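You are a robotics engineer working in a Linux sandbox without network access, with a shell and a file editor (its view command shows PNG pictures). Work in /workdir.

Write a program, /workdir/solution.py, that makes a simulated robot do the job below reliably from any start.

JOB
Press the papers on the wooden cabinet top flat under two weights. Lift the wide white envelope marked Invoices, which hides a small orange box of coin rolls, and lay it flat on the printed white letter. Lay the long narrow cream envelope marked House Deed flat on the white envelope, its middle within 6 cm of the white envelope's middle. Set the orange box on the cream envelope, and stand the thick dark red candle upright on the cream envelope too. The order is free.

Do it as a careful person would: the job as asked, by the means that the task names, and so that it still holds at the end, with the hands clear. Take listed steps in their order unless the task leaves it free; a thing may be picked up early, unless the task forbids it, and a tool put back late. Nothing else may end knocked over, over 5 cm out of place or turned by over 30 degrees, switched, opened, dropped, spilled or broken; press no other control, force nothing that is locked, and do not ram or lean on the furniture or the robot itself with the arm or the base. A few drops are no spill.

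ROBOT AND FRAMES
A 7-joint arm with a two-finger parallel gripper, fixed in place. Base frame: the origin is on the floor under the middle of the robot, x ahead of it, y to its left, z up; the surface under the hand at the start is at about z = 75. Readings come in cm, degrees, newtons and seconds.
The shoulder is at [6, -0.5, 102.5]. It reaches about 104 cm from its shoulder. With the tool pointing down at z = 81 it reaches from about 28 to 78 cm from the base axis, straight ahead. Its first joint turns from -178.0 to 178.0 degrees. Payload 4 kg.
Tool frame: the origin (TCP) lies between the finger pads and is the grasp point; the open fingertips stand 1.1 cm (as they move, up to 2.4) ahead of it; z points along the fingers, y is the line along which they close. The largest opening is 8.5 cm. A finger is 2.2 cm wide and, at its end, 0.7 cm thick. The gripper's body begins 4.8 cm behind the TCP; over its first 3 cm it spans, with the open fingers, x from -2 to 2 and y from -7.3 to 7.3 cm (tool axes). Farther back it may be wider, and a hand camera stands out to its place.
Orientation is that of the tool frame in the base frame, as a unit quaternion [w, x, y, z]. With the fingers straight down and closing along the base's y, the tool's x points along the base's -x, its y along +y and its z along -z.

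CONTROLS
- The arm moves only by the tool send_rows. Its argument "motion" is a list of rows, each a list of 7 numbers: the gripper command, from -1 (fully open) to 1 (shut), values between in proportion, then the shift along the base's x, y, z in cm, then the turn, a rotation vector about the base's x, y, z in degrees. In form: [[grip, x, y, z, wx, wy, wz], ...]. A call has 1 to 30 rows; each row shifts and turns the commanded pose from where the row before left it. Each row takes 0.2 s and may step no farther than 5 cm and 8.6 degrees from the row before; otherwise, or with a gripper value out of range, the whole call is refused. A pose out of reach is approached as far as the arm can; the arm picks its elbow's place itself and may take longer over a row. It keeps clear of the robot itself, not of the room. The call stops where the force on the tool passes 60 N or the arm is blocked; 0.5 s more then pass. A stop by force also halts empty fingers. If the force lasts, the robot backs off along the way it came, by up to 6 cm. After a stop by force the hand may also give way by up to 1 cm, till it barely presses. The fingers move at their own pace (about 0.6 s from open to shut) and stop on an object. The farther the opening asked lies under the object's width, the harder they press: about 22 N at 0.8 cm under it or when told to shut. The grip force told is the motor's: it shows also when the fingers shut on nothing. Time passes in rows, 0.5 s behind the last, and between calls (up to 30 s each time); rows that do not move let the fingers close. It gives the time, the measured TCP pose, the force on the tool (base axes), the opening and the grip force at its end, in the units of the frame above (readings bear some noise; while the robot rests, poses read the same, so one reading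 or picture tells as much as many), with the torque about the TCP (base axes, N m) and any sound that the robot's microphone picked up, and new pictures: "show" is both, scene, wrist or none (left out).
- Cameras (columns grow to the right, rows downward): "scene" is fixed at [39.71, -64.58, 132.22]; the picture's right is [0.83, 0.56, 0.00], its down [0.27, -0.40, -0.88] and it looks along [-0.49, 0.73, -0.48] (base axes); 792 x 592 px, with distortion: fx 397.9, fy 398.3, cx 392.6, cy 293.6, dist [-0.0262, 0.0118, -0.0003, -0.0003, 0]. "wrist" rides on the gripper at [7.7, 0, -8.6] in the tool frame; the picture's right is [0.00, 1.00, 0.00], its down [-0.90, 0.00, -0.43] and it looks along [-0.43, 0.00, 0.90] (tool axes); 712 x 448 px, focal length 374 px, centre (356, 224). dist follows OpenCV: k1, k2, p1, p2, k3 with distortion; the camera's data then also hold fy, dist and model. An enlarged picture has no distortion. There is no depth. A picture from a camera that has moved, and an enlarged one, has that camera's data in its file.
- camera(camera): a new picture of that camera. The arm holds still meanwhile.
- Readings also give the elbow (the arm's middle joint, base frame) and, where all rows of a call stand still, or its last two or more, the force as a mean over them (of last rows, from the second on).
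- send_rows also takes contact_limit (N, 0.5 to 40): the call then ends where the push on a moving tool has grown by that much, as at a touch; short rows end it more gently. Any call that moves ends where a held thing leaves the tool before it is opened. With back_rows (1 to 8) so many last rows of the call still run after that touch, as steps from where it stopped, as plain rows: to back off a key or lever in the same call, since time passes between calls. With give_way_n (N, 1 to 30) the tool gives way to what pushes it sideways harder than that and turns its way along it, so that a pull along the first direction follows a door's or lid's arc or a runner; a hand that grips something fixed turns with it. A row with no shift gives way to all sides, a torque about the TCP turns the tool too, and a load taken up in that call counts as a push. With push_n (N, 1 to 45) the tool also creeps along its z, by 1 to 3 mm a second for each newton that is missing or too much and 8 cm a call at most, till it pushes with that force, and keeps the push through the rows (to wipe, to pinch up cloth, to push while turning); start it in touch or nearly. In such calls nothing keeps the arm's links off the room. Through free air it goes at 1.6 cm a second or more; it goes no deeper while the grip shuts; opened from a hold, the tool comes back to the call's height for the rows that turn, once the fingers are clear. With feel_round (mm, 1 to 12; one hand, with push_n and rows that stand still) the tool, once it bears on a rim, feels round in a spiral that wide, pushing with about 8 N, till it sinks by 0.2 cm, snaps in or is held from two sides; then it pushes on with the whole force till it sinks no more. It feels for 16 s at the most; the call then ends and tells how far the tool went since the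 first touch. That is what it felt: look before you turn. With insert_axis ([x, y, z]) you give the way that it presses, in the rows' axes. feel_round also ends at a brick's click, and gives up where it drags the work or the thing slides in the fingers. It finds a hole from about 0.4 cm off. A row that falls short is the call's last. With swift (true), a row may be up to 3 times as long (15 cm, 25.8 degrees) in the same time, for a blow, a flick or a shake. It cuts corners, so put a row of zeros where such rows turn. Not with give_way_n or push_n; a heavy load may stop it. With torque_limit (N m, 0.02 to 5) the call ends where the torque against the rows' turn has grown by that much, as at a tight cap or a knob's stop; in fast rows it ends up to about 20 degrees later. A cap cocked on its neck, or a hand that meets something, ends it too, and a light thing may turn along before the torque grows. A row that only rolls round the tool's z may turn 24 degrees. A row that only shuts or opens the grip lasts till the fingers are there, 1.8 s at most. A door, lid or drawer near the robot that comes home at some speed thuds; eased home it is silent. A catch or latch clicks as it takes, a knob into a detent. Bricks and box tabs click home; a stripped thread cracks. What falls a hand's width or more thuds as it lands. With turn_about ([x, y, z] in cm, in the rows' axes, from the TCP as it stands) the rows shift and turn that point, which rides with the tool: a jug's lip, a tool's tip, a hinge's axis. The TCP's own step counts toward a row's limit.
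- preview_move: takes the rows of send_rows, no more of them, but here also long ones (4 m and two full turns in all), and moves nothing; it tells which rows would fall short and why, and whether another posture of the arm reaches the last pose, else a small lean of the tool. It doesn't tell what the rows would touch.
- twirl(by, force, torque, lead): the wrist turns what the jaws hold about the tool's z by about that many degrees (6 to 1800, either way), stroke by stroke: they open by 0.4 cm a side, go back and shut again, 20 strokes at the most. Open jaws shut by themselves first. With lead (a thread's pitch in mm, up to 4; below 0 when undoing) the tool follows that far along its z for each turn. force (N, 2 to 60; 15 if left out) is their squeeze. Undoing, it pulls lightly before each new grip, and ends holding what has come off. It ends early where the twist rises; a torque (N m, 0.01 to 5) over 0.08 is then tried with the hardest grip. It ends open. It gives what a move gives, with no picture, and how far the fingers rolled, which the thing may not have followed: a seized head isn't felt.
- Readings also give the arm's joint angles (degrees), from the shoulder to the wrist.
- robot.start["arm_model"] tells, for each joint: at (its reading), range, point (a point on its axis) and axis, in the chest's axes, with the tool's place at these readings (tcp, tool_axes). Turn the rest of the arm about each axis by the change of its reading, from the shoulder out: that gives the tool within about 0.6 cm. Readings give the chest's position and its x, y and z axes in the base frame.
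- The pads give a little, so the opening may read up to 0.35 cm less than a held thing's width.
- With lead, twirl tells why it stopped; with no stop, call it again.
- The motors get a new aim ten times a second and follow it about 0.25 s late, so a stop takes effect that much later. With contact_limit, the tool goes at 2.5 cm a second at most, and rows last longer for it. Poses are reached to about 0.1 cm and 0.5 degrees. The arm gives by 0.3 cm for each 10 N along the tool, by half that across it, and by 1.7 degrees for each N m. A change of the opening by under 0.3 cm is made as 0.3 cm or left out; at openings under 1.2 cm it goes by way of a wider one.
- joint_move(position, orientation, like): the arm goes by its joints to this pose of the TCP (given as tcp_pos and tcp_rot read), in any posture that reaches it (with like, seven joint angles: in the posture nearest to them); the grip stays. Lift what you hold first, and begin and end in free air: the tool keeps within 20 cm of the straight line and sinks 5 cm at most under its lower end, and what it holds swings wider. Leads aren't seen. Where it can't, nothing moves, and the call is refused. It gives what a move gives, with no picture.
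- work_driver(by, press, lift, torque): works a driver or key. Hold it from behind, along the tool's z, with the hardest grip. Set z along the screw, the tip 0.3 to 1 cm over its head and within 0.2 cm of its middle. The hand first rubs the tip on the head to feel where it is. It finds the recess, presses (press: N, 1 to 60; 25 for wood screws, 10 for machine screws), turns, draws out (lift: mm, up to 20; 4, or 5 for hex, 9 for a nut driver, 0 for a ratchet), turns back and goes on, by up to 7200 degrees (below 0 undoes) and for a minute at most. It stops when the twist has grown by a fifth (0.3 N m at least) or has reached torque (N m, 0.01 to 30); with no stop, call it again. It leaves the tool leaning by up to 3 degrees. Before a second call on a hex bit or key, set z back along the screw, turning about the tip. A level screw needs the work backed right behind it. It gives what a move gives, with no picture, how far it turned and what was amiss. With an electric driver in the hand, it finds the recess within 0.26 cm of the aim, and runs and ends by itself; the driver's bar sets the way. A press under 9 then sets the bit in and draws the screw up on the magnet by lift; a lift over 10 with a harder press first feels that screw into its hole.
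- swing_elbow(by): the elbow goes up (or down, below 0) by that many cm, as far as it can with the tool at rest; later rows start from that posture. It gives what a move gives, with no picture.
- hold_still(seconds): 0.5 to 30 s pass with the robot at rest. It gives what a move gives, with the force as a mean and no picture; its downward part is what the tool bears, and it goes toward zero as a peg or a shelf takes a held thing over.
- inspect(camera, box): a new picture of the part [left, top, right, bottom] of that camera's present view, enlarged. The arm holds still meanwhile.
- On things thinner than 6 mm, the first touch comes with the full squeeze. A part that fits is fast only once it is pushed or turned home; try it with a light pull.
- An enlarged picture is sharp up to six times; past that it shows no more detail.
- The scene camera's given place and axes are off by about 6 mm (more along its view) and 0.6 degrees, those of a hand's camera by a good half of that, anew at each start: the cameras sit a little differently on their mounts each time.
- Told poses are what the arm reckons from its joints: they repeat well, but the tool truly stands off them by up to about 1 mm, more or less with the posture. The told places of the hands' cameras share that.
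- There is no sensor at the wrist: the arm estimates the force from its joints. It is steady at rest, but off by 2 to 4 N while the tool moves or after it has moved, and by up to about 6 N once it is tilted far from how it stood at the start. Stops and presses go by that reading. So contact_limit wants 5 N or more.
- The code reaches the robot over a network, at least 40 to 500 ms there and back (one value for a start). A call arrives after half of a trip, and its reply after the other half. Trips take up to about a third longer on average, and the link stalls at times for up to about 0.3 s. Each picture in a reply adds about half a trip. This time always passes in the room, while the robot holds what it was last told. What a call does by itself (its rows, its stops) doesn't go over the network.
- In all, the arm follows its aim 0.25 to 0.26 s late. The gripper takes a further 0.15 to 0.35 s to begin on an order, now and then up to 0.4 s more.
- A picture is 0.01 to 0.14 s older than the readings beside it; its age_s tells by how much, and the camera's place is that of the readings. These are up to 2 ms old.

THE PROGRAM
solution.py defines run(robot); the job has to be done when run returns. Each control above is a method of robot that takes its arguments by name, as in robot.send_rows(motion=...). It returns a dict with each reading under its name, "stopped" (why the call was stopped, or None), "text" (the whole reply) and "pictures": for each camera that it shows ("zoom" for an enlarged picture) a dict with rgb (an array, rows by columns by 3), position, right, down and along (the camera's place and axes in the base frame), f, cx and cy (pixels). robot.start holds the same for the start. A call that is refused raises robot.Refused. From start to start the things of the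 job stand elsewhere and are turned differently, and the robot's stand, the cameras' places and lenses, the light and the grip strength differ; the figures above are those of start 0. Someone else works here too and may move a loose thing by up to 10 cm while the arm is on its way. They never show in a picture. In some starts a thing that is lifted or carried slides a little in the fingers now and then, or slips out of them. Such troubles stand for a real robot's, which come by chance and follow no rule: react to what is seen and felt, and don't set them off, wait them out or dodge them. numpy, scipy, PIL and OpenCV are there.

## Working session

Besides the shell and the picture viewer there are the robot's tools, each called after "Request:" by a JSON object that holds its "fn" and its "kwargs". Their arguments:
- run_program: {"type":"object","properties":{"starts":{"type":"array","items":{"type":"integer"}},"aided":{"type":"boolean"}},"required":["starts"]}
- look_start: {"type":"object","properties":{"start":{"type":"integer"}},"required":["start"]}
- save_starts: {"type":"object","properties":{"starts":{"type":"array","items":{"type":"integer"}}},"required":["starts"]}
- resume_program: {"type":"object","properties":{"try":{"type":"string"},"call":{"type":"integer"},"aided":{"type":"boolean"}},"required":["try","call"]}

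Start 0 reads:
time_s: 0.0
tcp_pos: [36.35, 9.7, 115.35]
tcp_rot: [0.0, 0.0, 1.0, 0.0]
contact_force: [0.0, 0.0, 0.0]
wrist_torque: [0.0, 0.0, 0.0]
opening: 8.51
finger_force: 0.1
joint angles: [4.3, 1.1, -13.5, 85.8, 0.3, 93.2, 162.2]
elbow: [6.7, -0.49, 144.61]
chest position: [-0.0, 0.01, 102.47]
chest axes: [[1.0, 0.0, 0.0], [0.0, 1.0, 0.0], [0.0, 0.0, 1.0]]
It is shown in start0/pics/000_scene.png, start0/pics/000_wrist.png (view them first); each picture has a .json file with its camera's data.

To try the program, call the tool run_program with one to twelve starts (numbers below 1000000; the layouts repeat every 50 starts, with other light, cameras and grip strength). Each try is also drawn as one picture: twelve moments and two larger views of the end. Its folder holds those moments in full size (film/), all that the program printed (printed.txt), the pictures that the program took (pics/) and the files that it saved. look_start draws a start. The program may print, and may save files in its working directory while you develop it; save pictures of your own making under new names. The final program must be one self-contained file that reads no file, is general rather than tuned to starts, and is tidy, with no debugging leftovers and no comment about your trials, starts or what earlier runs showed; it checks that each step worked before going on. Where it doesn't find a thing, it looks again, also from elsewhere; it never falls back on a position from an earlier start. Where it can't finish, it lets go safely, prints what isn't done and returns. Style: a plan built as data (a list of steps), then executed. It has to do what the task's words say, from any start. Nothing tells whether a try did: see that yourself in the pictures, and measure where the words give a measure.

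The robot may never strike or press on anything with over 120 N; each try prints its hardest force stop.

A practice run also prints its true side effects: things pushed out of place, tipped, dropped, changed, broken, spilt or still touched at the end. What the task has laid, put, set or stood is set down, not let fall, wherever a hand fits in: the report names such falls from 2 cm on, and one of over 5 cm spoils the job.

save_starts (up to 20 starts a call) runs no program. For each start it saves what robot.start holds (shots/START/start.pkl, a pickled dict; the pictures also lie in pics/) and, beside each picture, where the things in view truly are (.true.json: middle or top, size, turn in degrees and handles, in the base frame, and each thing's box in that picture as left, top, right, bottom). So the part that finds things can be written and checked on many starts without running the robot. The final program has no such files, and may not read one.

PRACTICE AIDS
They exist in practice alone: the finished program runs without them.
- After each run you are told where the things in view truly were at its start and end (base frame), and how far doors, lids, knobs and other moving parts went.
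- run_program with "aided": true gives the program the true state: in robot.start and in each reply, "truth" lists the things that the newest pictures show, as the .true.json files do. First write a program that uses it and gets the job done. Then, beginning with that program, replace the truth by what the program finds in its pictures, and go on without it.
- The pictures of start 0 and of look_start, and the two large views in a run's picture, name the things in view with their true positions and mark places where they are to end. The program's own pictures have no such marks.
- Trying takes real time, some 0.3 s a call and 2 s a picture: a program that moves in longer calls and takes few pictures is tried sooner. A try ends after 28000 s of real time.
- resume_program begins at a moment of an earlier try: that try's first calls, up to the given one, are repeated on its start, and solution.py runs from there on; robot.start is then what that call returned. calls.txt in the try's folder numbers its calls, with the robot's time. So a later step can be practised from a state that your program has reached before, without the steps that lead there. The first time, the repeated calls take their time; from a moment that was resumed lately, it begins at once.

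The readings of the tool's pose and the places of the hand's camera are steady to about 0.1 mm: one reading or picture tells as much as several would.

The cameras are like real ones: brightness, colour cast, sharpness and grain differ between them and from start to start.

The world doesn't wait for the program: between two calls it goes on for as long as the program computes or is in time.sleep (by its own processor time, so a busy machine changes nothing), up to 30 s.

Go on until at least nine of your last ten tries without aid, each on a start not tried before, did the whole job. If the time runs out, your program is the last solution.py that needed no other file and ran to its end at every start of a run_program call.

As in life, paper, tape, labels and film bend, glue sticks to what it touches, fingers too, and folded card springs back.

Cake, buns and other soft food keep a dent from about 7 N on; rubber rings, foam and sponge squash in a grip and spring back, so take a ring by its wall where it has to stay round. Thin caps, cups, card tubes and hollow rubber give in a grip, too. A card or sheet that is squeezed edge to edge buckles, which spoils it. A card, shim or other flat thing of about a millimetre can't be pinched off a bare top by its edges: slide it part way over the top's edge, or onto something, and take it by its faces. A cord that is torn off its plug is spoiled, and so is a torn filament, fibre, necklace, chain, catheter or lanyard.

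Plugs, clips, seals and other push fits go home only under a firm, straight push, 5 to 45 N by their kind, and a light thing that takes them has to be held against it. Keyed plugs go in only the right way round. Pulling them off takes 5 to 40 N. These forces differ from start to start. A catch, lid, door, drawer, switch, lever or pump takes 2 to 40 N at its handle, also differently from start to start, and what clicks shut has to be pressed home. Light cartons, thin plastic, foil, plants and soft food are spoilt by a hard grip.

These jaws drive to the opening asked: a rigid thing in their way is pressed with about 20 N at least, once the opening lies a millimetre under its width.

```bash
cd /workdir; ls -laR . | head -50; cat start0/pics/*.json; nproc; free -g; python3 -c "import numpy, scipy, cv2, PIL; print(numpy.__version__, scipy.__version__, cv2.__version__, PIL.__version__)"; python3 --version; pip list 2>/dev/null
```

```text
.:
total 16
drwxr-xr-x  4 agent agent 4096 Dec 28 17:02 .
drwxr-xr-x 22 root  root  4096 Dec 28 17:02 ..
drwxr-xr-x  2 agent agent 4096 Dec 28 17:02 pics
drwxr-xr-x  3 agent agent 4096 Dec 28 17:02 start0

./pics:
total 8
drwxr-xr-x 2 agent agent 4096 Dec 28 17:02 .
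drwxr-xr-x 4 agent agent 4096 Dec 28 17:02 ..

./start0:
total 12
drwxr-xr-x 3 agent agent 4096 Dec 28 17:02 .
drwxr-xr-x 4 agent agent 4096 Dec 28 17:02 ..
drwxr-xr-x 2 agent agent 4096 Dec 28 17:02 pics

./start0/pics:
total 1100
drwxr-xr-x 2 agent agent   4096 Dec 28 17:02 .
drwxr-xr-x 3 agent agent   4096 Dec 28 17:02 ..
-rw-r--r-- 1 agent agent    273 Jan  1  1970 000_scene.json
-rw-r--r-- 1 agent agent 624283 Jan  1  1970 000_scene.png
-rw-r--r-- 1 agent agent    194 Jan  1  1970 000_wrist.json
-rw-r--r-- 1 agent agent 482404 Jan  1  1970 000_wrist.png
{"position": [39.71, -64.58, 132.22], "right": [0.8313, 0.5559, 0.0], "down": [0.2668, -0.399, -0.8773], "along": [-0.4877, 0.7293, -0.48], "f": 397.9, "cx": 392.6, "cy": 293.6, "fy": 398.3, "dist": [-0.0262, 0.0118, -0.0003, -0.0003, 0], "model": "radial", "age_s": 0.035}{"position": [28.74, 9.73, 124.01], "right": [0.0009, 1.0, -0.0013], "down": [0.9026, -0.0002, 0.4304], "along": [0.4304, -0.0017, -0.9026], "f": 374.4, "cx": 356.0, "cy": 224.0, "age_s": 0.047}2
               total        used        free      shared  buff/cache   available
Mem:               3           0           3           0           0           3
Swap:              0           0           0
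2.3.5 1.16.1 4.12.0 12.3.0
Python 3.13.15
```

View /workdir/start0/pics/000_scene.png

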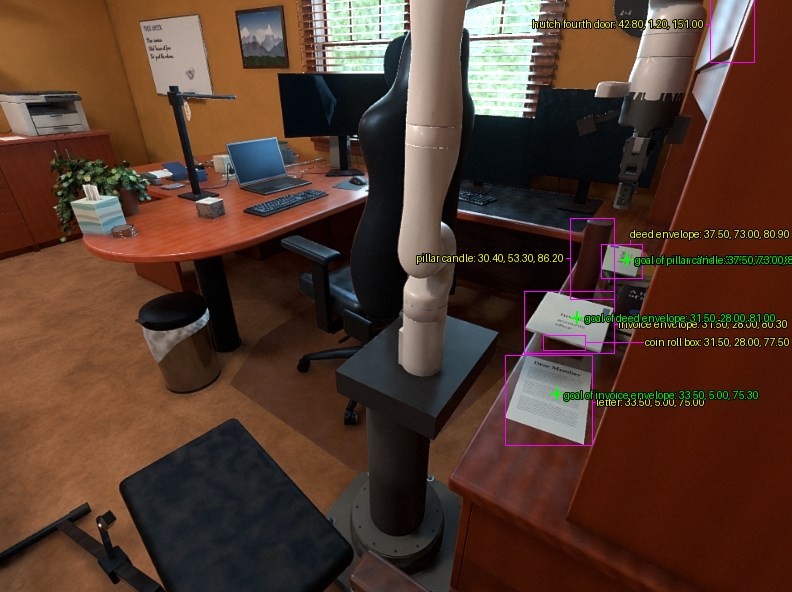

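View /workdir/start0/pics/000_wrist.png

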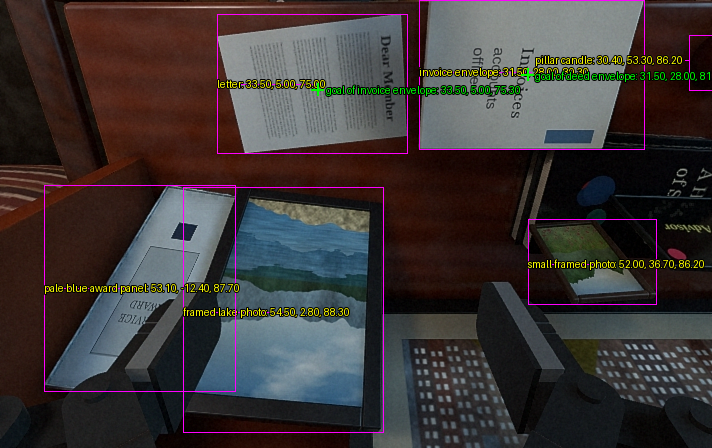

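Request:
{"fn": "save_starts", "kwargs": {"starts": [0,1,2,3,4,5,6,7,8,9,10,11,12,13,14,15,16,17,18,19]}}

```text
shots/0: start.pkl, pics/000_scene.true.json, pics/000_wrist.true.json
shots/1: start.pkl, pics/000_scene.true.json, pics/000_wrist.true.json
shots/2: start.pkl, pics/000_scene.true.json, pics/000_wrist.true.json
shots/3: start.pkl, pics/000_scene.true.json, pics/000_wrist.true.json
shots/4: start.pkl, pics/000_scene.true.json, pics/000_wrist.true.json
shots/5: start.pkl, pics/000_scene.true.json, pics/000_wrist.true.json
shots/6: start.pkl, pics/000_scene.true.json, pics/000_wrist.true.json
shots/7: start.pkl, pics/000_scene.true.json, pics/000_wrist.true.json
shots/8: start.pkl, pics/000_scene.true.json, pics/000_wrist.true.json
shots/9: start.pkl, pics/000_scene.true.json, pics/000_wrist.true.json
shots/10: start.pkl, pics/000_scene.true.json, pics/000_wrist.true.json
shots/11: start.pkl, pics/000_scene.true.json, pics/000_wrist.true.json
shots/12: start.pkl, pics/000_scene.true.json, pics/000_wrist.true.json
shots/13: start.pkl, pics/000_scene.true.json, pics/000_wrist.true.json
shots/14: start.pkl, pics/000_scene.true.json, pics/000_wrist.true.json
shots/15: start.pkl, pics/000_scene.true.json, pics/000_wrist.true.json
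shots/16: start.pkl, pics/000_scene.true.json, pics/000_wrist.true.json
shots/17: start.pkl, pics/000_scene.true.json, pics/000_wrist.true.json
shots/18: start.pkl, pics/000_scene.true.json, pics/000_wrist.true.json
shots/19: start.pkl, pics/000_scene.true.json, pics/000_wrist.true.json
```

Request:
{"fn": "look_start", "kwargs": {"start": 1}}

```text
time_s: 0.0
tcp_pos: [1.11, 45.39, 106.64]
tcp_rot: [0.001, 0.0, 1.0, -0.001]
contact_force: [0.0, 0.0, 0.0]
wrist_torque: [0.0, 0.0, 0.0]
opening: 8.53
finger_force: 0.1
joint angles: [95.3, 20.3, -1.1, 77.7, 0.5, 82.1, 83.6]
elbow: [5.22, 14.6, 141.91]
chest position: [0.03, 0.01, 102.47]
chest axes: [[1.0, 0.0, 0.0], [0.0, 1.0, 0.0], [0.0, 0.0, 1.0]]
pictures: runs/002_start1/pics/000_scene.png, runs/002_start1/pics/000_wrist.png
```

```bash
cd /workdir; cat shots/0/pics/000_scene.true.json; echo; cat shots/0/pics/000_wrist.true.json; echo; python3 -c "
import pickle
d=pickle.load(open('shots/0/start.pkl','rb'))
for k,v in d.items():
    if k=='pictures':
        for c,p in v.items(): print(c,{a:(b if a!='rgb' else b.shape) for a,b in p.items()})
    else: print(k,v)
"
```

```text
{"time_s": 0.0, "things": [{"name": "invoice envelope", "centre": [31.5, 28.0, 80.3], "size": [16.5, 21.5, 0.7], "yaw": 0.0, "tilt": 0, "foot_top_z": [80.0, 80.7], "box": [524, 291, 614, 353]}, {"name": "letter", "centre": [33.5, 5.0, 75.0], "corners": [[39.3, 16.5, 75.0], [25.4, 15.0, 75.0], [27.7, -6.5, 75.0], [41.6, -5.0, 75.0]], "top_z": 75.0, "own_corners": [[27.7, -6.5, 75.0], [41.6, -5.0, 75.0], [39.3, 16.5, 75.0], [25.4, 15.0, 75.0]], "lies_open": 1.0, "box": [505, 355, 592, 445]}, {"name": "deed envelope", "centre": [37.5, 73.0, 80.9], "size": [24.0, 10.5, 0.6], "yaw": 90.0, "tilt": 0, "foot_top_z": [80.6, 81.2], "box": [601, 244,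 642, 278]}, {"name": "coin roll box", "centre": [31.5, 28.0, 77.5], "size": [7.0, 10.0, 5.0], "yaw": 90.0, "tilt": 0, "foot_top_z": [75.0, 80.0], "box": [543, 335, 585, 350]}, {"name": "pillar candle", "centre": [30.4, 53.3, 86.2], "size": [6.6, 6.6, 22.5], "yaw": -31.0, "tilt": 0, "foot_top_z": [75.0, 97.5], "box": [570, 218, 614, 299]}, {"name": "framed lake photo", "centre": [54.5, 2.8, 88.3], "size": [20.0, 14.6, 26.6], "yaw": -97.0, "tilt": 0, "foot_top_z": [75.0, 101.6]}, {"name": "hutch fourth door", "centre": [42.8, 1.2, 151.0], "handles": [[42.8, 16.9, 134.4]], "moves": "turns", "axis": [0.0, 0.0, 1.0], "pivot": [42.1, -18.1, 134.0], "now": 0.0, "shut_open": [0.0, 95.0], "box": [710, -9, 754, 62]}, {"name": "pale blue award panel", "centre": [53.1, -12.4, 87.7], "size": [10.0, 12.8, 25.3], "yaw": -100.0, "tilt": 0, "foot_top_z": [75.0, 100.3]}, {"name": "small framed photo", "centre": [52.0, 36.7, 86.2], "size": [8.5, 5.6, 12.3], "yaw": -85.0, "tilt": 0, "foot_top_z": [80.0, 92.3]}]}
{"time_s": 0.0, "things": [{"name": "invoice envelope", "centre": [31.5, 28.0, 80.3], "size": [16.5, 21.5, 0.7], "yaw": 0.0, "tilt": 0, "foot_top_z": [80.0, 80.7], "box": [419, 0, 644, 149]}, {"name": "letter", "centre": [33.5, 5.0, 75.0], "corners": [[39.3, 16.5, 75.0], [25.4, 15.0, 75.0], [27.7, -6.5, 75.0], [41.6, -5.0, 75.0]], "top_z": 75.0, "own_corners": [[27.7, -6.5, 75.0], [41.6, -5.0, 75.0], [39.3, 16.5, 75.0], [25.4, 15.0, 75.0]], "lies_open": 1.0, "box": [217, 14, 407, 153]}, {"name": "deed envelope", "centre": [37.5, 73.0, 80.9], "size": [24.0, 10.5, 0.6], "yaw": 90.0, "tilt": 0, "foot_top_z": [80.6, 81.2]}, {"name": "coin roll box", "centre": [31.5, 28.0, 77.5], "size": [7.0, 10.0, 5.0], "yaw": 90.0, "tilt": 0, "foot_top_z": [75.0, 80.0]}, {"name": "pillar candle", "centre":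 [30.4, 53.3, 86.2], "size": [6.6, 6.6, 22.5], "yaw": -31.0, "tilt": 0, "foot_top_z": [75.0, 97.5], "box": [689, 35, 712, 90]}, {"name": "framed lake photo", "centre": [54.5, 2.8, 88.3], "size": [20.0, 14.6, 26.6], "yaw": -97.0, "tilt": 0, "foot_top_z": [75.0, 101.6], "box": [183, 187, 383, 432]}, {"name": "hutch fourth door", "centre": [42.8, 1.2, 151.0], "handles": [[42.8, 16.9, 134.4]], "moves": "turns", "axis": [0.0, 0.0, 1.0], "pivot": [42.1, -18.1, 134.0], "now": 0.0, "shut_open": [0.0, 95.0]}, {"name": "pale blue award panel", "centre": [53.1, -12.4, 87.7], "size": [10.0, 12.8, 25.3], "yaw": -100.0, "tilt": 0, "foot_top_z": [75.0, 100.3], "box": [44, 185, 235, 391]}, {"name": "small framed photo", "centre": [52.0, 36.7, 86.2], "size": [8.5, 5.6, 12.3], "yaw": -85.0, "tilt": 0, "foot_top_z": [80.0, 92.3], "box": [528, 219, 656, 304]}]}
stopped None
text time_s: 0.0
tcp_pos: [36.35, 9.7, 115.35]
tcp_rot: [0.0, 0.0, 1.0, 0.0]
contact_force: [0.0, 0.0, 0.0]
wrist_torque: [0.0, 0.0, 0.0]
opening: 8.51
finger_force: 0.1
joint angles: [4.3, 1.1, -13.5, 85.8, 0.3, 93.2, 162.2]
elbow: [6.7, -0.49, 144.61]
chest position: [-0.0, 0.01, 102.47]
chest axes: [[1.0, 0.0, 0.0], [0.0, 1.0, 0.0], [0.0, 0.0, 1.0]]
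time_s 0.0
tcp_pos [36.35, 9.7, 115.35]
tcp_rot [0.0, 0.0, 1.0, 0.0]
contact_force [0.0, 0.0, 0.0]
wrist_torque [0.0, 0.0, 0.0]
opening 8.51
finger_force 0.1
joint angles [4.3, 1.1, -13.5, 85.8, 0.3, 93.2, 162.2]
elbow [6.7, -0.49, 144.61]
chest position [-0.0, 0.01, 102.47]
chest axes [[1.0, 0.0, 0.0], [0.0, 1.0, 0.0], [0.0, 0.0, 1.0]]
scene {'position': array([ 39.71, -64.58, 132.22]), 'right': array([0.8313, 0.5559, 0.    ]), 'down': array([ 0.2668, -0.399 , -0.8773]), 'along': array([-0.4877,  0.7293, -0.48  ]), 'f': 397.9, 'cx': 392.6, 'cy': 293.6, 'fy': 398.3, 'dist': array([-0.0262,  0.0118, -0.0003, -0.0003,  0.    ]), 'model': 'radial', 'age_s': 0.035, 'rgb': (592, 792, 3)}
wrist {'position': array([ 28.74,   9.73, 124.01]), 'right': array([ 9.0e-04,  1.0e+00, -1.3e-03]), 'down': array([ 9.026e-01, -2.000e-04,  4.304e-01]), 'along': array([ 0.4304, -0.0017, -0.9026]), 'f': 374.4, 'cx': 356.0, 'cy': 224.0, 'age_s': 0.047, 'rgb': (448, 712, 3)}
arm_model {'at': [4.31, 1.05, -13.47, 85.78, 0.25, 93.2, 162.23], 'range': [[-175.0, 175.0], [-126.0, 126.0], [-175.0, 175.0], [2.0, 145.0], [-175.0, 175.0], [-117.0, 117.0], [-175.0, 175.0]], 'point': [[6.0, 0.0, -12.84], [6.04, -0.54, 0.0], [6.47, -1.14, 21.03], [6.66, -0.51, 42.07], [26.29, 6.45, 43.24], [36.36, 9.69, 43.82], [36.35, 9.71, 27.08]], 'axis': [[0.0, 0.0, 1.0], [-0.0751, 0.9972, 0.0], [-0.0183, -0.0014, -0.9998], [-0.3053, 0.9523, 0.0043], [-0.9509, -0.3046, -0.0557], [-0.3051, 0.9523, -0.0001], [0.0001, 0.0001, 1.0]], 'slides': [False, False, False, False, False, False, False], 'tcp': [36.35, 9.7, 12.87], 'tool_axes': [[-1.0, 0.0001, 0.0001], [0.0001, 1.0, -0.0001], [-0.0001, -0.0001, -1.0]]}
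```

View /workdir/runs/002_start1/pics/000_scene.png

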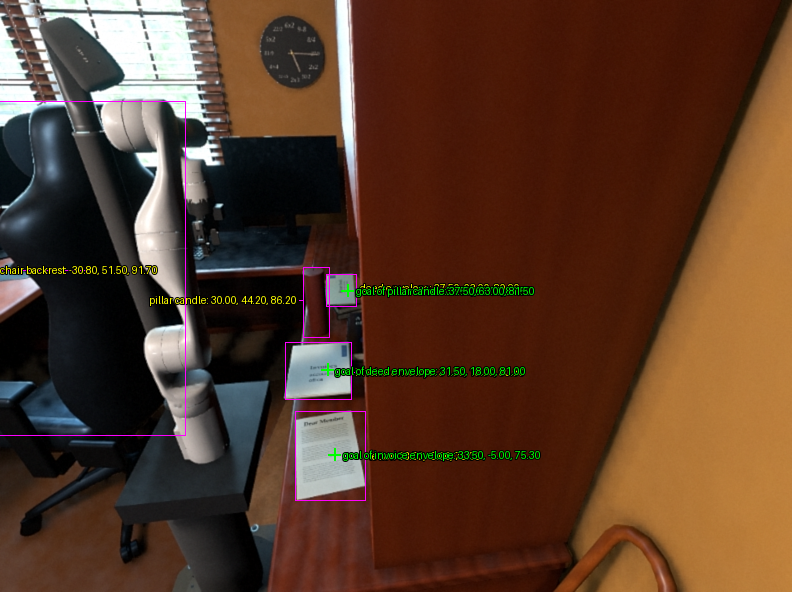

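View /workdir/runs/002_start1/pics/000_wrist.png

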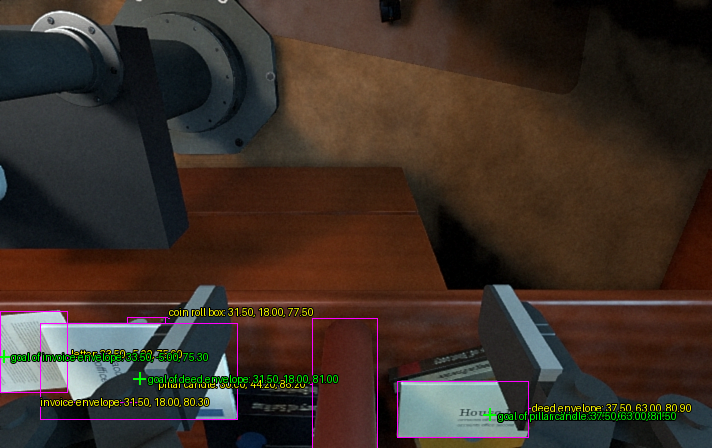

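Request:
{"fn": "save_starts", "kwargs": {"starts": [20,21,22,23,24,25,26,27,28,29]}}

```text
shots/20: start.pkl, pics/000_scene.true.json, pics/000_wrist.true.json
shots/21: start.pkl, pics/000_scene.true.json, pics/000_wrist.true.json
shots/22: start.pkl, pics/000_scene.true.json, pics/000_wrist.true.json
shots/23: start.pkl, pics/000_scene.true.json, pics/000_wrist.true.json
shots/24: start.pkl, pics/000_scene.true.json, pics/000_wrist.true.json
shots/25: start.pkl, pics/000_scene.true.json, pics/000_wrist.true.json
shots/26: start.pkl, pics/000_scene.true.json, pics/000_wrist.true.json
shots/27: start.pkl, pics/000_scene.true.json, pics/000_wrist.true.json
shots/28: start.pkl, pics/000_scene.true.json, pics/000_wrist.true.json
shots/29: start.pkl, pics/000_scene.true.json, pics/000_wrist.true.json
```

```bash
cd /workdir; cat > tab.py <<'E'
import json,pickle,glob,numpy as np
for s in range(50):
    try: d=pickle.load(open(f'shots/{s}/start.pkl','rb'))
    except: continue
    T={}
    for c in ('scene','wrist'):
        for t in json.load(open(f'shots/{s}/pics/000_{c}.true.json'))['things']: T[t['name']]=t
    p=d['pictures']['scene']
    print('==',s,d['tcp_pos'],d['tcp_rot'],d['joint angles'],'chest',d['chest position'],'cam',p['position'],p['along'].round(2),p['f'],p['rgb'].shape, 'wf',d['pictures']['wrist']['f'])
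    for n in ['letter','invoice envelope','coin roll box','deed envelope','pillar candle']:
        t=T.get(n)
        if t is None: print('   ',n,'-');continue
        if n=='letter':
            c=np.array(t['own_corners']); e=c[1]-c[0]; print('   ',n,t['centre'],round(np.linalg.norm(e),1),round(np.linalg.norm(c[2]-c[1]),1),round(np.degrees(np.arctan2(e[1],e[0]))))
        else: print('   ',n,t['centre'],t['size'],t['yaw'],t['tilt'])
    print('    other',[(n,t['centre']) for n,t in T.items() if n not in ['letter','invoice envelope','coin roll box','deed envelope','pillar candle']])
E
python3 tab.py
```

```text
== 0 [36.35, 9.7, 115.35] [0.0, 0.0, 1.0, 0.0] [4.3, 1.1, -13.5, 85.8, 0.3, 93.2, 162.2] chest [-0.0, 0.01, 102.47] cam [ 39.71 -64.58 132.22] [-0.49  0.73 -0.48] 397.9 (592, 792, 3) wf 374.4
    letter [33.5, 5.0, 75.0] 14.0 21.6 6
    invoice envelope [31.5, 28.0, 80.3] [16.5, 21.5, 0.7] 0.0 0
    coin roll box [31.5, 28.0, 77.5] [7.0, 10.0, 5.0] 90.0 0
    deed envelope [37.5, 73.0, 80.9] [24.0, 10.5, 0.6] 90.0 0
    pillar candle [30.4, 53.3, 86.2] [6.6, 6.6, 22.5] -31.0 0
    other [('framed lake photo', [54.5, 2.8, 88.3]), ('hutch fourth door', [42.8, 1.2, 151.0]), ('pale blue award panel', [53.1, -12.4, 87.7]), ('small framed photo', [52.0, 36.7, 86.2])]
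== 1 [1.11, 45.39, 106.64] [0.001, 0.0, 1.0, -0.001] [95.3, 20.3, -1.1, 77.7, 0.5, 82.1, 83.6] chest [0.03, 0.01, 102.47] cam [ 40.06 -64.48 148.22] [ 0.1   0.87 -0.48] 381.0 (592, 792, 3) wf 374.4
    letter [33.5, -5.0, 75.0] 14.0 21.6 6
    invoice envelope [31.5, 18.0, 80.3] [16.5, 21.5, 0.7] 0.0 0
    coin roll box [31.5, 18.0, 77.5] [7.0, 10.0, 5.0] 90.0 0
    deed envelope [37.5, 63.0, 80.9] [24.0, 10.5, 0.6] 90.0 0
    pillar candle [30.0, 44.2, 86.2] [6.6, 6.6, 22.5] 11.0 0
    other [('chair backrest', [-30.8, 51.5, 91.7])]
== 2 [16.3, 33.89, 109.99] [0.0, 0.001, 1.0, 0.0] [72.7, 5.7, -0.1, 90.6, 0.0, 83.8, 107.1] chest [-0.01, 0.01, 102.48] cam [ 40.15 -64.62 148.08] [ 0.25  0.66 -0.71] 325.7 (592, 792, 3) wf 374.4
    letter [33.5, 0.0, 75.0] 14.0 21.6 6
    invoice envelope [31.5, 23.0, 80.3] [16.5, 21.5, 0.7] 0.0 0
    coin roll box -
    deed envelope [37.5, 68.0, 80.9] [24.0, 10.5, 0.6] 90.0 0
    pillar candle [28.4, 44.2, 86.2] [6.6, 6.6, 22.5] -132.0 0
    other [('black award plaque', [48.5, 43.9, 86.2]), ('small framed photo', [52.0, 31.7, 86.2]), ('book', [47.2, 39.8, 78.7])]
== 3 [19.88, 31.94, 112.74] [0.0, 0.0, 1.0, 0.0] [66.0, 4.6, -0.3, 86.7, 0.0, 88.7, 113.7] chest [-0.01, -0.01, 102.49] cam [ 39.8  -64.5  132.28] [-0.34  0.86 -0.37] 356.1 (592, 792, 3) wf 374.4
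    letter [33.5, 5.0, 75.0] 14.0 21.6 6
    invoice envelope [31.5, 28.0, 80.3] [16.5, 21.5, 0.7] 0.0 0
    coin roll box [31.5, 28.0, 77.5] [7.0, 10.0, 5.0] 90.0 0
    deed envelope [37.5, 73.0, 80.9] [24.0, 10.5, 0.6] 90.0 0
    pillar candle [32.7, 50.6, 86.2] [6.6, 6.6, 22.5] 180.0 0
    other [('small framed photo', [52.0, 36.7, 86.2]), ('black award plaque', [48.5, 48.9, 86.2])]
== 4 [45.97, -0.92, 107.96] [0.0, 0.0, 1.0, 0.0] [53.2, 34.8, 95.6, 88.1, -34.8, 94.8, -139.7] chest [-0.0, 0.01, 102.49] cam [  5.01 -49.61 148.07] [ 0.03  0.67 -0.75] 365.6 (592, 792, 3) wf 374.4
    letter [48.5, -5.0, 75.0] 14.0 21.6 6
    invoice envelope [46.5, 18.0, 80.3] [16.5, 21.5, 0.7] 0.0 0
    coin roll box -
    deed envelope [52.5, 63.0, 80.9] [24.0, 10.5, 0.6] 90.0 0
    pillar candle [46.0, 40.7, 86.2] [6.6, 6.6, 22.5] -139.0 0
    other [('framed lake photo', [69.5, -7.2, 88.3]), ('pale blue award panel', [68.1, -22.4, 87.7]), ('small framed photo', [67.0, 26.7, 86.2])]
== 5 [16.77, 33.69, 116.04] [0.0, 0.0, 1.0, 0.0] [73.5, 5.4, 1.6, 79.8, -0.2, 94.8, 108.1] chest [-0.0, 0.01, 102.49] cam [ 22.25  49.9  147.98] [ 0.42 -0.16 -0.89] 388.8 (592, 792, 3) wf 374.4
    letter [33.5, 5.0, 75.0] 14.0 21.6 6
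    invoice envelope [31.5, 28.0, 80.3] [16.5, 21.5, 0.7] 0.0 0
    coin roll box -
    deed envelope [37.5, 73.0, 80.9] [24.0, 10.5, 0.6] 90.0 0
    pillar candle [32.2, 53.6, 86.2] [6.6, 6.6, 22.5] -83.0 0
    other [('hutch third door', [42.8, 40.6, 151.0])]
== 6 [40.2, 22.24, 111.8] [-0.001, 0.001, 1.0, 0.0] [20.0, 13.9, -17.3, 78.0, 4.1, 88.9, 143.0] chest [0.01, -0.0, 102.49] cam [ 40.24 -64.57 148.18] [ 0.42  0.72 -0.55] 356.3 (592, 792, 3) wf 374.4
    letter [38.5, 0.0, 75.0] 14.0 21.6 6
    invoice envelope [36.5, 23.0, 80.3] [16.5, 21.5, 0.7] 0.0 0
    coin roll box -
    deed envelope [42.5, 68.0, 80.9] [24.0, 10.5, 0.6] 90.0 0
    pillar candle [33.4, 47.2, 86.2] [6.6, 6.6, 22.5] 58.0 0
    other [('small framed photo', [57.0, 31.7, 86.2]), ('black award plaque', [53.5, 43.9, 86.2]), ('framed lake photo', [59.5, -2.2, 88.3]), ('book', [51.9, 40.2, 76.2]), ('hutch third door', [47.8, 35.6, 151.0]), ('framed city print', [75.5, 40.0, 93.0])]
== 7 [35.43, 12.67, 112.75] [0.0, 0.0, 1.0, 0.0] [122.8, -18.4, 77.7, 92.3, 18.0, 91.6, 134.8] chest [0.0, -0.01, 102.49] cam [ 39.75 -64.53 132.25] [-0.42  0.8  -0.42] 425.2 (592, 792, 3) wf 374.4
    letter [38.5, 0.0, 75.0] 14.0 21.6 6
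    invoice envelope [36.5, 23.0, 80.3] [16.5, 21.5, 0.7] 0.0 0
    coin roll box [36.5, 23.0, 77.5] [7.0, 10.0, 5.0] 90.0 0
    deed envelope [42.5, 68.0, 80.9] [24.0, 10.5, 0.6] 90.0 0
    pillar candle [32.7, 39.6, 86.2] [6.6, 6.6, 22.5] -74.0 0
    other [('framed lake photo', [59.5, -2.2, 88.3]), ('small framed photo', [57.0, 31.7, 86.2]), ('hutch fourth door', [47.8, -3.8, 151.0]), ('black award plaque', [53.5, 43.9, 86.2])]
== 8 [-5.56, 37.24, 106.03] [-0.001, -0.001, 1.0, 0.0] [74.6, 15.6, -42.3, 90.0, 10.6, 78.4, 62.1] chest [0.01, 0.01, 102.47] cam [ 22.25 -64.53 148.25] [ 0.42  0.8  -0.43] 325.7 (592, 792, 3) wf 374.4
    letter [33.5, 5.0, 75.0] 14.0 21.6 6
    invoice envelope [31.5, 28.0, 80.3] [16.5, 21.5, 0.7] 0.0 0
    coin roll box [31.5, 28.0, 77.5] [7.0, 10.0, 5.0] 90.0 0
    deed envelope [37.5, 73.0, 80.9] [24.0, 10.5, 0.6] 90.0 0
    pillar candle [28.2, 52.8, 86.2] [6.6, 6.6, 22.5] 176.0 0
    other [('chair backrest', [-30.8, 61.5, 91.7])]
== 9 [31.06, 21.22, 112.81] [0.0, 0.0, 1.0, 0.0] [35.8, 2.1, -4.4, 89.3, 0.1, 88.6, 139.8] chest [0.01, 0.0, 102.49] cam [  5.33 -64.69 148.13] [ 0.57  0.53 -0.62] 350.3 (592, 792, 3) wf 374.4
    letter [33.5, 5.0, 75.0] 14.0 21.6 6
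    invoice envelope [31.5, 28.0, 80.3] [16.5, 21.5, 0.7] 0.0 0
    coin roll box -
    deed envelope [37.5, 73.0, 80.9] [24.0, 10.5, 0.6] 90.0 0
    pillar candle [31.0, 51.8, 86.2] [6.6, 6.6, 22.5] -107.0 0
    other [('small framed photo', [52.0, 36.7, 86.2]), ('framed lake photo', [54.5, 2.8, 88.3]), ('black award plaque', [48.5, 48.9, 86.2]), ('hutch third door', [42.8, 40.6, 151.0]), ('book', [47.2, 44.8, 78.7]), ('hutch fourth door', [42.8, 1.2, 151.0])]
== 10 [36.57, 8.97, 116.56] [0.0, -0.001, 1.0, 0.001] [0.5, 1.2, -15.9, 83.5, 0.3, 95.3, 163.7] chest [0.0, -0.01, 102.48] cam [ 22.29  49.94 147.99] [ 0.5  -0.1  -0.86] 286.5 (592, 792, 3) wf 374.4
    letter [33.5, -5.0, 75.0] 14.0 21.6 6
    invoice envelope [31.5, 18.0, 80.3] [16.5, 21.5, 0.7] 0.0 0
    coin roll box -
    deed envelope [37.5, 63.0, 80.9] [24.0, 10.5, 0.6] 90.0 0
    pillar candle [32.9, 39.6, 86.2] [6.6, 6.6, 22.5] -80.0 0
    other [('framed lake photo', [54.5, -7.2, 88.3]), ('small framed photo', [52.0, 26.7, 86.2]), ('hutch fourth door', [42.8, -8.8, 151.0]), ('hutch third door', [42.8, 30.6, 151.0]), ('black award plaque', [48.5, 38.9, 86.2])]
== 11 [25.27, 27.95, 112.01] [0.0, 0.0, 1.0, 0.001] [55.1, 3.4, -0.1, 89.4, 0.0, 87.1, 124.8] chest [-0.01, -0.01, 102.5] cam [ 40.24 -64.52 132.27] [ 0.4   0.83 -0.38] 392.2 (592, 792, 3) wf 374.4
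    letter [38.5, 0.0, 75.0] 14.0 21.6 6
    invoice envelope [36.5, 23.0, 80.3] [16.5, 21.5, 0.7] 0.0 0
    coin roll box -
    deed envelope [42.5, 68.0, 80.9] [24.0, 10.5, 0.6] 90.0 0
    pillar candle [33.0, 40.9, 86.2] [6.6, 6.6, 22.5] -151.0 0
    other [('small framed photo', [57.0, 31.7, 86.2]), ('black award plaque', [53.5, 43.9, 86.2]), ('book', [52.2, 39.8, 78.7])]
== 12 [37.9, 25.98, 114.06] [0.0, 0.001, 1.0, 0.0] [37.0, 13.5, -2.7, 73.5, 0.6, 93.0, 140.3] chest [-0.02, 0.0, 102.48] cam [ 40.06 -49.57 148.12] [ 0.09  0.74 -0.66] 381.5 (592, 792, 3) wf 374.4
    letter [38.5, 0.0, 75.0] 14.0 21.6 6
    invoice envelope [36.5, 23.0, 80.3] [16.5, 21.5, 0.7] 0.0 0
    coin roll box -
    deed envelope [42.5, 68.0, 80.9] [24.0, 10.5, 0.6] 90.0 0
    pillar candle [33.5, 42.0, 86.2] [6.6, 6.6, 22.5] -63.0 0
    other [('small framed photo', [57.0, 31.7, 86.2]), ('black award plaque', [53.5, 43.9, 86.2]), ('hutch third door', [47.8, 35.6, 151.0]), ('book', [51.9, 40.2, 76.2]), ('framed lake photo', [59.5, -2.2, 88.3])]
== 13 [31.91, 19.96, 116.26] [0.0, 0.0, 1.0, 0.0] [30.6, 2.1, -7.1, 83.0, 0.3, 94.9, 142.3] chest [0.01, 0.0, 102.49] cam [ 39.88 -64.49 132.23] [-0.2   0.86 -0.46] 425.1 (592, 792, 3) wf 374.4
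    letter [33.5, 0.0, 75.0] 14.0 21.6 6
    invoice envelope [31.5, 23.0, 80.3] [16.5, 21.5, 0.7] 0.0 0
    coin roll box [31.5, 23.0, 77.5] [7.0, 10.0, 5.0] 90.0 0
    deed envelope [37.5, 68.0, 80.9] [24.0, 10.5, 0.6] 90.0 0
    pillar candle [28.9, 47.0, 86.2] [6.6, 6.6, 22.5] 41.0 0
    other [('small framed photo', [52.0, 31.7, 86.2]), ('hutch third door', [42.8, 35.6, 151.0]), ('black award plaque', [48.5, 43.9, 86.2]), ('framed lake photo', [54.5, -2.2, 88.3]), ('hutch fourth door', [42.8, -3.8, 151.0])]
== 14 [10.44, 36.17, 109.39] [-0.001, -0.001, 1.0, 0.0] [82.4, 7.2, -0.4, 89.9, 0.0, 82.9, 97.3] chest [-0.0, 0.02, 102.48] cam [ 39.74 -49.6  132.17] [-0.44  0.7  -0.56] 338.2 (592, 792, 3) wf 374.4
    letter [33.5, -5.0, 75.0] 14.0 21.6 6
    invoice envelope [31.5, 18.0, 80.3] [16.5, 21.5, 0.7] 0.0 0
    coin roll box -
    deed envelope [37.5, 63.0, 80.9] [24.0, 10.5, 0.6] 90.0 0
    pillar candle [30.6, 42.8, 86.2] [6.6, 6.6, 22.5] -136.0 0
    other [('black award plaque', [48.5, 38.9, 86.2])]
== 15 [-1.79, 37.58, 114.99] [0.0, -0.001, 1.0, 0.001] [93.8, 9.9, -9.8, 76.6, 1.7, 93.6, 76.8] chest [-0.0, 0.01, 102.48] cam [ 21.99  49.9  147.93] [-0.03 -0.18 -0.98] 328.8 (592, 792, 3) wf 374.4
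    letter [33.5, 0.0, 75.0] 14.0 21.6 6
    invoice envelope [31.5, 23.0, 80.3] [16.5, 21.5, 0.7] 0.0 0
    coin roll box [31.5, 23.0, 77.5] [7.0, 10.0, 5.0] 90.0 0
    deed envelope [37.5, 68.0, 80.9] [24.0, 10.5, 0.6] 90.0 0
    pillar candle [27.9, 46.7, 86.2] [6.6, 6.6, 22.5] -1.0 0
    other [('chair backrest', [-30.8, 56.5, 91.7])]
== 16 [17.6, 33.23, 110.46] [0.0, 0.0, 1.0, 0.0] [69.4, 5.4, -1.3, 90.0, 0.1, 84.7, 109.3] chest [-0.0, -0.01, 102.48] cam [ 22.23 -49.65 148.08] [ 0.4   0.59 -0.7 ] 346.0 (592, 792, 3) wf 374.4
    letter [33.5, -5.0, 75.0] 14.0 21.6 6
    invoice envelope [31.5, 18.0, 80.3] [16.5, 21.5, 0.7] 0.0 0
    coin roll box -
    deed envelope [37.5, 63.0, 80.9] [24.0, 10.5, 0.6] 90.0 0
    pillar candle [32.7, 40.4, 86.2] [6.6, 6.6, 22.5] -20.0 0
    other [('black award plaque', [48.5, 38.9, 86.2]), ('small framed photo', [52.0, 26.7, 86.2]), ('book', [47.2, 34.8, 78.7])]
== 17 [30.19, 35.42, 105.61] [0.0, 0.0, 1.0, 0.0] [52.6, 16.8, -4.0, 84.6, 1.2, 78.6, 123.4] chest [-0.02, -0.02, 102.48] cam [ 39.72 -64.57 132.21] [-0.47  0.73 -0.49] 364.5 (592, 792, 3) wf 374.4
    letter [33.5, 0.0, 75.0] 14.0 21.6 6
    invoice envelope [31.5, 23.0, 80.3] [16.5, 21.5, 0.7] 0.0 0
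    coin roll box -
    deed envelope [37.5, 68.0, 80.9] [24.0, 10.5, 0.6] 90.0 0
    pillar candle [30.3, 44.8, 86.2] [6.6, 6.6, 22.5] 127.0 0
    other [('black award plaque', [48.5, 43.9, 86.2]), ('small framed photo', [52.0, 31.7, 86.2]), ('book', [40.1, 68.5, 78.1]), ('framed city print', [70.5, 40.0, 93.0])]
== 18 [36.0, 10.94, 108.16] [0.0, 0.0, 1.0, 0.0] [2.1, 1.9, -18.2, 98.1, 0.6, 80.0, 159.6] chest [-0.02, 0.01, 102.46] cam [ 22.11 -64.51 148.21] [ 0.19  0.85 -0.5 ] 346.4 (592, 792, 3) wf 374.4
    letter [33.5, 0.0, 75.0] 14.0 21.6 6
    invoice envelope [31.5, 23.0, 80.3] [16.5, 21.5, 0.7] 0.0 0
    coin roll box -
    deed envelope [37.5, 68.0, 80.9] [24.0, 10.5, 0.6] 90.0 0
    pillar candle [28.8, 46.5, 86.2] [6.6, 6.6, 22.5] -174.0 0
    other [('framed lake photo', [54.5, -2.2, 88.3]), ('small framed photo', [52.0, 31.7, 86.2]), ('pale blue award panel', [53.1, -17.4, 87.7]), ('black award plaque', [48.5, 43.9, 86.2]), ('book', [46.9, 40.2, 76.2])]
== 19 [36.39, 9.52, 116.55] [0.0, 0.0, 1.0, 0.0] [0.8, 1.3, -16.8, 83.4, 0.4, 95.4, 162.4] chest [-0.01, -0.01, 102.48] cam [ 39.87 -64.54 148.15] [-0.22  0.78 -0.59] 319.2 (592, 792, 3) wf 374.4
    letter [33.5, -5.0, 75.0] 14.0 21.6 6
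    invoice envelope [31.5, 18.0, 80.3] [16.5, 21.5, 0.7] 0.0 0
    coin roll box -
    deed envelope [37.5, 63.0, 80.9] [24.0, 10.5, 0.6] 90.0 0
    pillar candle [27.7, 41.5, 86.2] [6.6, 6.6, 22.5] -23.0 0
    other [('framed lake photo', [54.5, -7.2, 88.3]), ('small framed photo', [52.0, 26.7, 86.2]), ('hutch fourth door', [42.8, -8.8, 151.0]), ('hutch third door', [42.8, 30.6, 151.0]), ('black award plaque', [48.5, 38.9, 86.2])]
== 20 [3.69, 37.46, 107.05] [0.0, -0.002, 1.0, 0.0] [93.2, 9.1, -0.1, 91.9, 0.0, 79.0, 86.9] chest [0.0, -0.01, 102.48] cam [ 39.74 -64.53 132.26] [-0.45  0.79 -0.41] 326.7 (592, 792, 3) wf 374.4
    letter [33.5, 0.0, 75.0] 14.0 21.6 6
    invoice envelope [31.5, 23.0, 80.3] [16.5, 21.5, 0.7] 0.0 0
    coin roll box [31.5, 23.0, 77.5] [7.0, 10.0, 5.0] 90.0 0
    deed envelope [37.5, 68.0, 80.9] [24.0, 10.5, 0.6] 90.0 0
    pillar candle [27.8, 47.9, 86.2] [6.6, 6.6, 22.5] -104.0 0
    other [('chair backrest', [-30.8, 56.5, 91.7])]
== 21 [37.1, 6.29, 112.28] [0.0, -0.001, 1.0, -0.001] [-99.5, -24.4, -75.7, 90.5, -23.7, 95.3, -157.2] chest [-0.02, -0.01, 102.51] cam [ 22.33 -64.63 132.19] [ 0.57  0.63 -0.53] 313.5 (592, 792, 3) wf 374.4
    letter [33.5, -5.0, 75.0] 14.0 21.6 6
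    invoice envelope [31.5, 18.0, 80.3] [16.5, 21.5, 0.7] 0.0 0
    coin roll box -
    deed envelope [37.5, 63.0, 80.9] [24.0, 10.5, 0.6] 90.0 0
    pillar candle [28.2, 44.2, 86.2] [6.6, 6.6, 22.5] 98.0 0
    other [('framed lake photo', [54.5, -7.2, 88.3]), ('small framed photo', [52.0, 26.7, 86.2]), ('pale blue award panel', [53.1, -22.4, 87.7]), ('hutch fourth door', [42.8, -8.8, 151.0]), ('black award plaque', [48.5, 38.9, 86.2])]
== 22 [33.21, 17.69, 113.89] [0.0, 0.0, 1.0, 0.001] [22.5, 1.7, -10.5, 87.8, 0.2, 90.5, 147.0] chest [0.01, 0.0, 102.49] cam [ 39.95 -64.51 148.18] [-0.08  0.84 -0.54] 312.5 (592, 792, 3) wf 374.4
    letter [33.5, 0.0, 75.0] 14.0 21.6 6
    invoice envelope [31.5, 23.0, 80.3] [16.5, 21.5, 0.7] 0.0 0
    coin roll box -
    deed envelope [37.5, 68.0, 80.9] [24.0, 10.5, 0.6] 90.0 0
    pillar candle [29.4, 47.1, 86.2] [6.6, 6.6, 22.5] 29.0 0
    other [('small framed photo', [52.0, 31.7, 86.2]), ('framed lake photo', [54.5, -2.2, 88.3]), ('black award plaque', [48.5, 43.9, 86.2]), ('hutch third door', [42.8, 35.6, 151.0]), ('hutch fourth door', [42.8, -3.8, 151.0]), ('book', [47.2, 39.8, 78.7])]
== 23 [5.08, 37.27, 111.75] [0.0, 0.0, 1.0, 0.0] [90.2, 8.0, -1.2, 84.6, 0.2, 87.3, 88.6] chest [-0.0, -0.0, 102.46] cam [ 39.99 -64.49 132.21] [-0.03  0.87 -0.5 ] 416.1 (592, 792, 3) wf 374.4
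    letter [33.5, 5.0, 75.0] 14.0 21.6 6
    invoice envelope [31.5, 28.0, 80.3] [16.5, 21.5, 0.7] 0.0 0
    coin roll box [31.5, 28.0, 77.5] [7.0, 10.0, 5.0] 90.0 0
    deed envelope [37.5, 73.0, 80.9] [24.0, 10.5, 0.6] 90.0 0
    pillar candle [30.6, 49.9, 86.2] [6.6, 6.6, 22.5] -143.0 0
    other []
== 24 [47.78, -4.56, 106.08] [0.001, 0.002, 1.0, 0.001] [-52.2, 39.5, -86.6, 84.2, 39.4, 92.2, 148.3] chest [-0.0, 0.01, 102.48] cam [  5.44  49.94 148.11] [ 0.75 -0.11 -0.66] 336.7 (592, 792, 3) wf 374.4
    letter [48.5, -5.0, 75.0] 14.0 21.6 6
    invoice envelope [46.5, 18.0, 80.3] [16.5, 21.5, 0.7] 0.0 0
    coin roll box -
    deed envelope [52.5, 63.0, 80.9] [24.0, 10.5, 0.6] 90.0 0
    pillar candle [43.0, 38.2, 86.2] [6.6, 6.6, 22.5] -156.0 0
    other [('framed lake photo', [69.5, -7.2, 88.3]), ('pale blue award panel', [68.1, -22.4, 87.7]), ('small framed photo', [67.0, 26.7, 86.2])]
== 25 [31.07, 21.19, 105.83] [0.0, 0.0, 1.0, 0.0] [32.2, 3.5, -8.3, 100.7, 0.5, 75.9, 139.4] chest [-0.01, -0.01, 102.47] cam [  5.29  49.9  147.99] [ 0.48 -0.17 -0.86] 399.2 (592, 792, 3) wf 374.4
    letter [33.5, 5.0, 75.0] 14.0 21.6 6
    invoice envelope [31.5, 28.0, 80.3] [16.5, 21.5, 0.7] 0.0 0
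    coin roll box -
    deed envelope [37.5, 73.0, 80.9] [24.0, 10.5, 0.6] 90.0 0
    pillar candle [32.1, 51.7, 86.2] [6.6, 6.6, 22.5] 118.0 0
    other [('small framed photo', [52.0, 36.7, 86.2]), ('framed lake photo', [54.5, 2.8, 88.3]), ('black award plaque', [48.5, 48.9, 86.2]), ('book', [46.9, 45.2, 76.2]), ('pale blue award panel', [53.1, -12.4, 87.7])]
== 26 [21.91, 30.57, 116.01] [0.0, 0.0, 1.0, 0.0] [62.3, 4.3, 0.0, 81.2, 0.0, 94.6, 117.7] chest [0.0, 0.0, 102.47] cam [ 39.92 -49.51 132.19] [-0.13  0.83 -0.54] 401.2 (592, 792, 3) wf 374.4
    letter [33.5, -5.0, 75.0] 14.0 21.6 6
    invoice envelope [31.5, 18.0, 80.3] [16.5, 21.5, 0.7] 0.0 0
    coin roll box -
    deed envelope [37.5, 63.0, 80.9] [24.0, 10.5, 0.6] 90.0 0
    pillar candle [30.7, 40.4, 86.2] [6.6, 6.6, 22.5] 175.0 0
    other [('black award plaque', [48.5, 38.9, 86.2]), ('hutch third door', [42.8, 30.6, 151.0]), ('small framed photo', [52.0, 26.7, 86.2])]
== 27 [19.66, 40.66, 108.56] [0.0, 0.001, 1.0, 0.001] [70.8, 16.0, -0.5, 80.3, 0.1, 83.6, 108.6] chest [-0.01, -0.01, 102.46] cam [ 39.81 -64.48 132.3 ] [-0.32  0.89 -0.33] 350.7 (592, 792, 3) wf 374.4
    letter [38.5, 0.0, 75.0] 14.0 21.6 6
    invoice envelope [36.5, 23.0, 80.3] [16.5, 21.5, 0.7] 0.0 0
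    coin roll box -
    deed envelope [42.5, 68.0, 80.9] [24.0, 10.5, 0.6] 90.0 0
    pillar candle [38.0, 44.2, 86.2] [6.6, 6.6, 22.5] 167.0 0
    other [('black award plaque', [53.5, 43.9, 86.2]), ('small framed photo', [57.0, 31.7, 86.2]), ('book', [52.2, 39.8, 78.7])]
== 28 [37.58, 1.75, 103.53] [0.0, 0.0, 1.0, 0.0] [82.7, 7.7, 89.8, 107.8, -8.1, 72.4, -170.4] chest [0.0, 0.02, 102.48] cam [ 22.07 -49.64 148.05] [ 0.12  0.63 -0.77] 354.1 (592, 792, 3) wf 374.4
    letter [33.5, -5.0, 75.0] 14.0 21.6 6
    invoice envelope [31.5, 18.0, 80.3] [16.5, 21.5, 0.7] 0.0 0
    coin roll box -
    deed envelope [37.5, 63.0, 80.9] [24.0, 10.5, 0.6] 90.0 0
    pillar candle [27.8, 39.6, 86.2] [6.6, 6.6, 22.5] -173.0 0
    other [('framed lake photo', [54.5, -7.2, 88.3]), ('pale blue award panel', [53.1, -22.4, 87.7]), ('small framed photo', [52.0, 26.7, 86.2]), ('black award plaque', [48.5, 38.9, 86.2]), ('book', [46.9, 35.2, 76.2])]
== 29 [27.96, 36.53, 105.76] [0.0, 0.0, 1.0, 0.0] [57.2, 16.3, -2.1, 85.0, 0.6, 78.7, 120.6] chest [-0.0, 0.0, 102.47] cam [ 40.19 -49.56 132.16] [ 0.33  0.75 -0.58] 359.8 (592, 792, 3) wf 374.4
    letter [33.5, 0.0, 75.0] 14.0 21.6 6
    invoice envelope [31.5, 23.0, 80.3] [16.5, 21.5, 0.7] 0.0 0
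    coin roll box -
    deed envelope [37.5, 68.0, 80.9] [24.0, 10.5, 0.6] 90.0 0
    pillar candle [30.1, 46.4, 86.2] [6.6, 6.6, 22.5] 73.0 0
    other [('black award plaque', [48.5, 43.9, 86.2]), ('small framed photo', [52.0, 31.7, 86.2]), ('book', [40.1, 68.5, 78.1]), ('framed city print', [70.5, 40.0, 93.0])]
```

```bash
cd /workdir; mkdir -p v; cat > mont.py <<'E'
import sys,cv2,numpy as np
def mont(files,out,cols=2,scale=1.0,labels=None):
    ims=[cv2.imread(f) if isinstance(f,str) else f for f in files]
    h=max(i.shape[0] for i in ims); w=max(i.shape[1] for i in ims)
    rows=(len(ims)+cols-1)//cols
    M=np.zeros((rows*h,cols*w,3),np.uint8)
    for k,i in enumerate(ims):
        r,c=divmod(k,cols); M[r*h:r*h+i.shape[0],c*w:c*w+i.shape[1]]=i
        lab=labels[k] if labels else (files[k][-28:] if isinstance(files[k],str) else str(k))
        cv2.putText(M,lab,(c*w+4,r*h+16),0,0.55,(0,255,255),1)
    if scale!=1: M=cv2.resize(M,None,fx=scale,fy=scale,interpolation=cv2.INTER_AREA)
    cv2.imwrite(out,M)
if __name__=='__main__':
    mont(sys.argv[4:],sys.argv[1],int(sys.argv[2]),float(sys.argv[3]))
E
python3 mont.py v/a.png 2 1 shots/{5,10,24,25}/pics/000_scene.png; python3 mont.py v/b.png 2 1 shots/{17,29,12,9,4,27}/pics/000_wrist.png
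```

```text
(no output)
```

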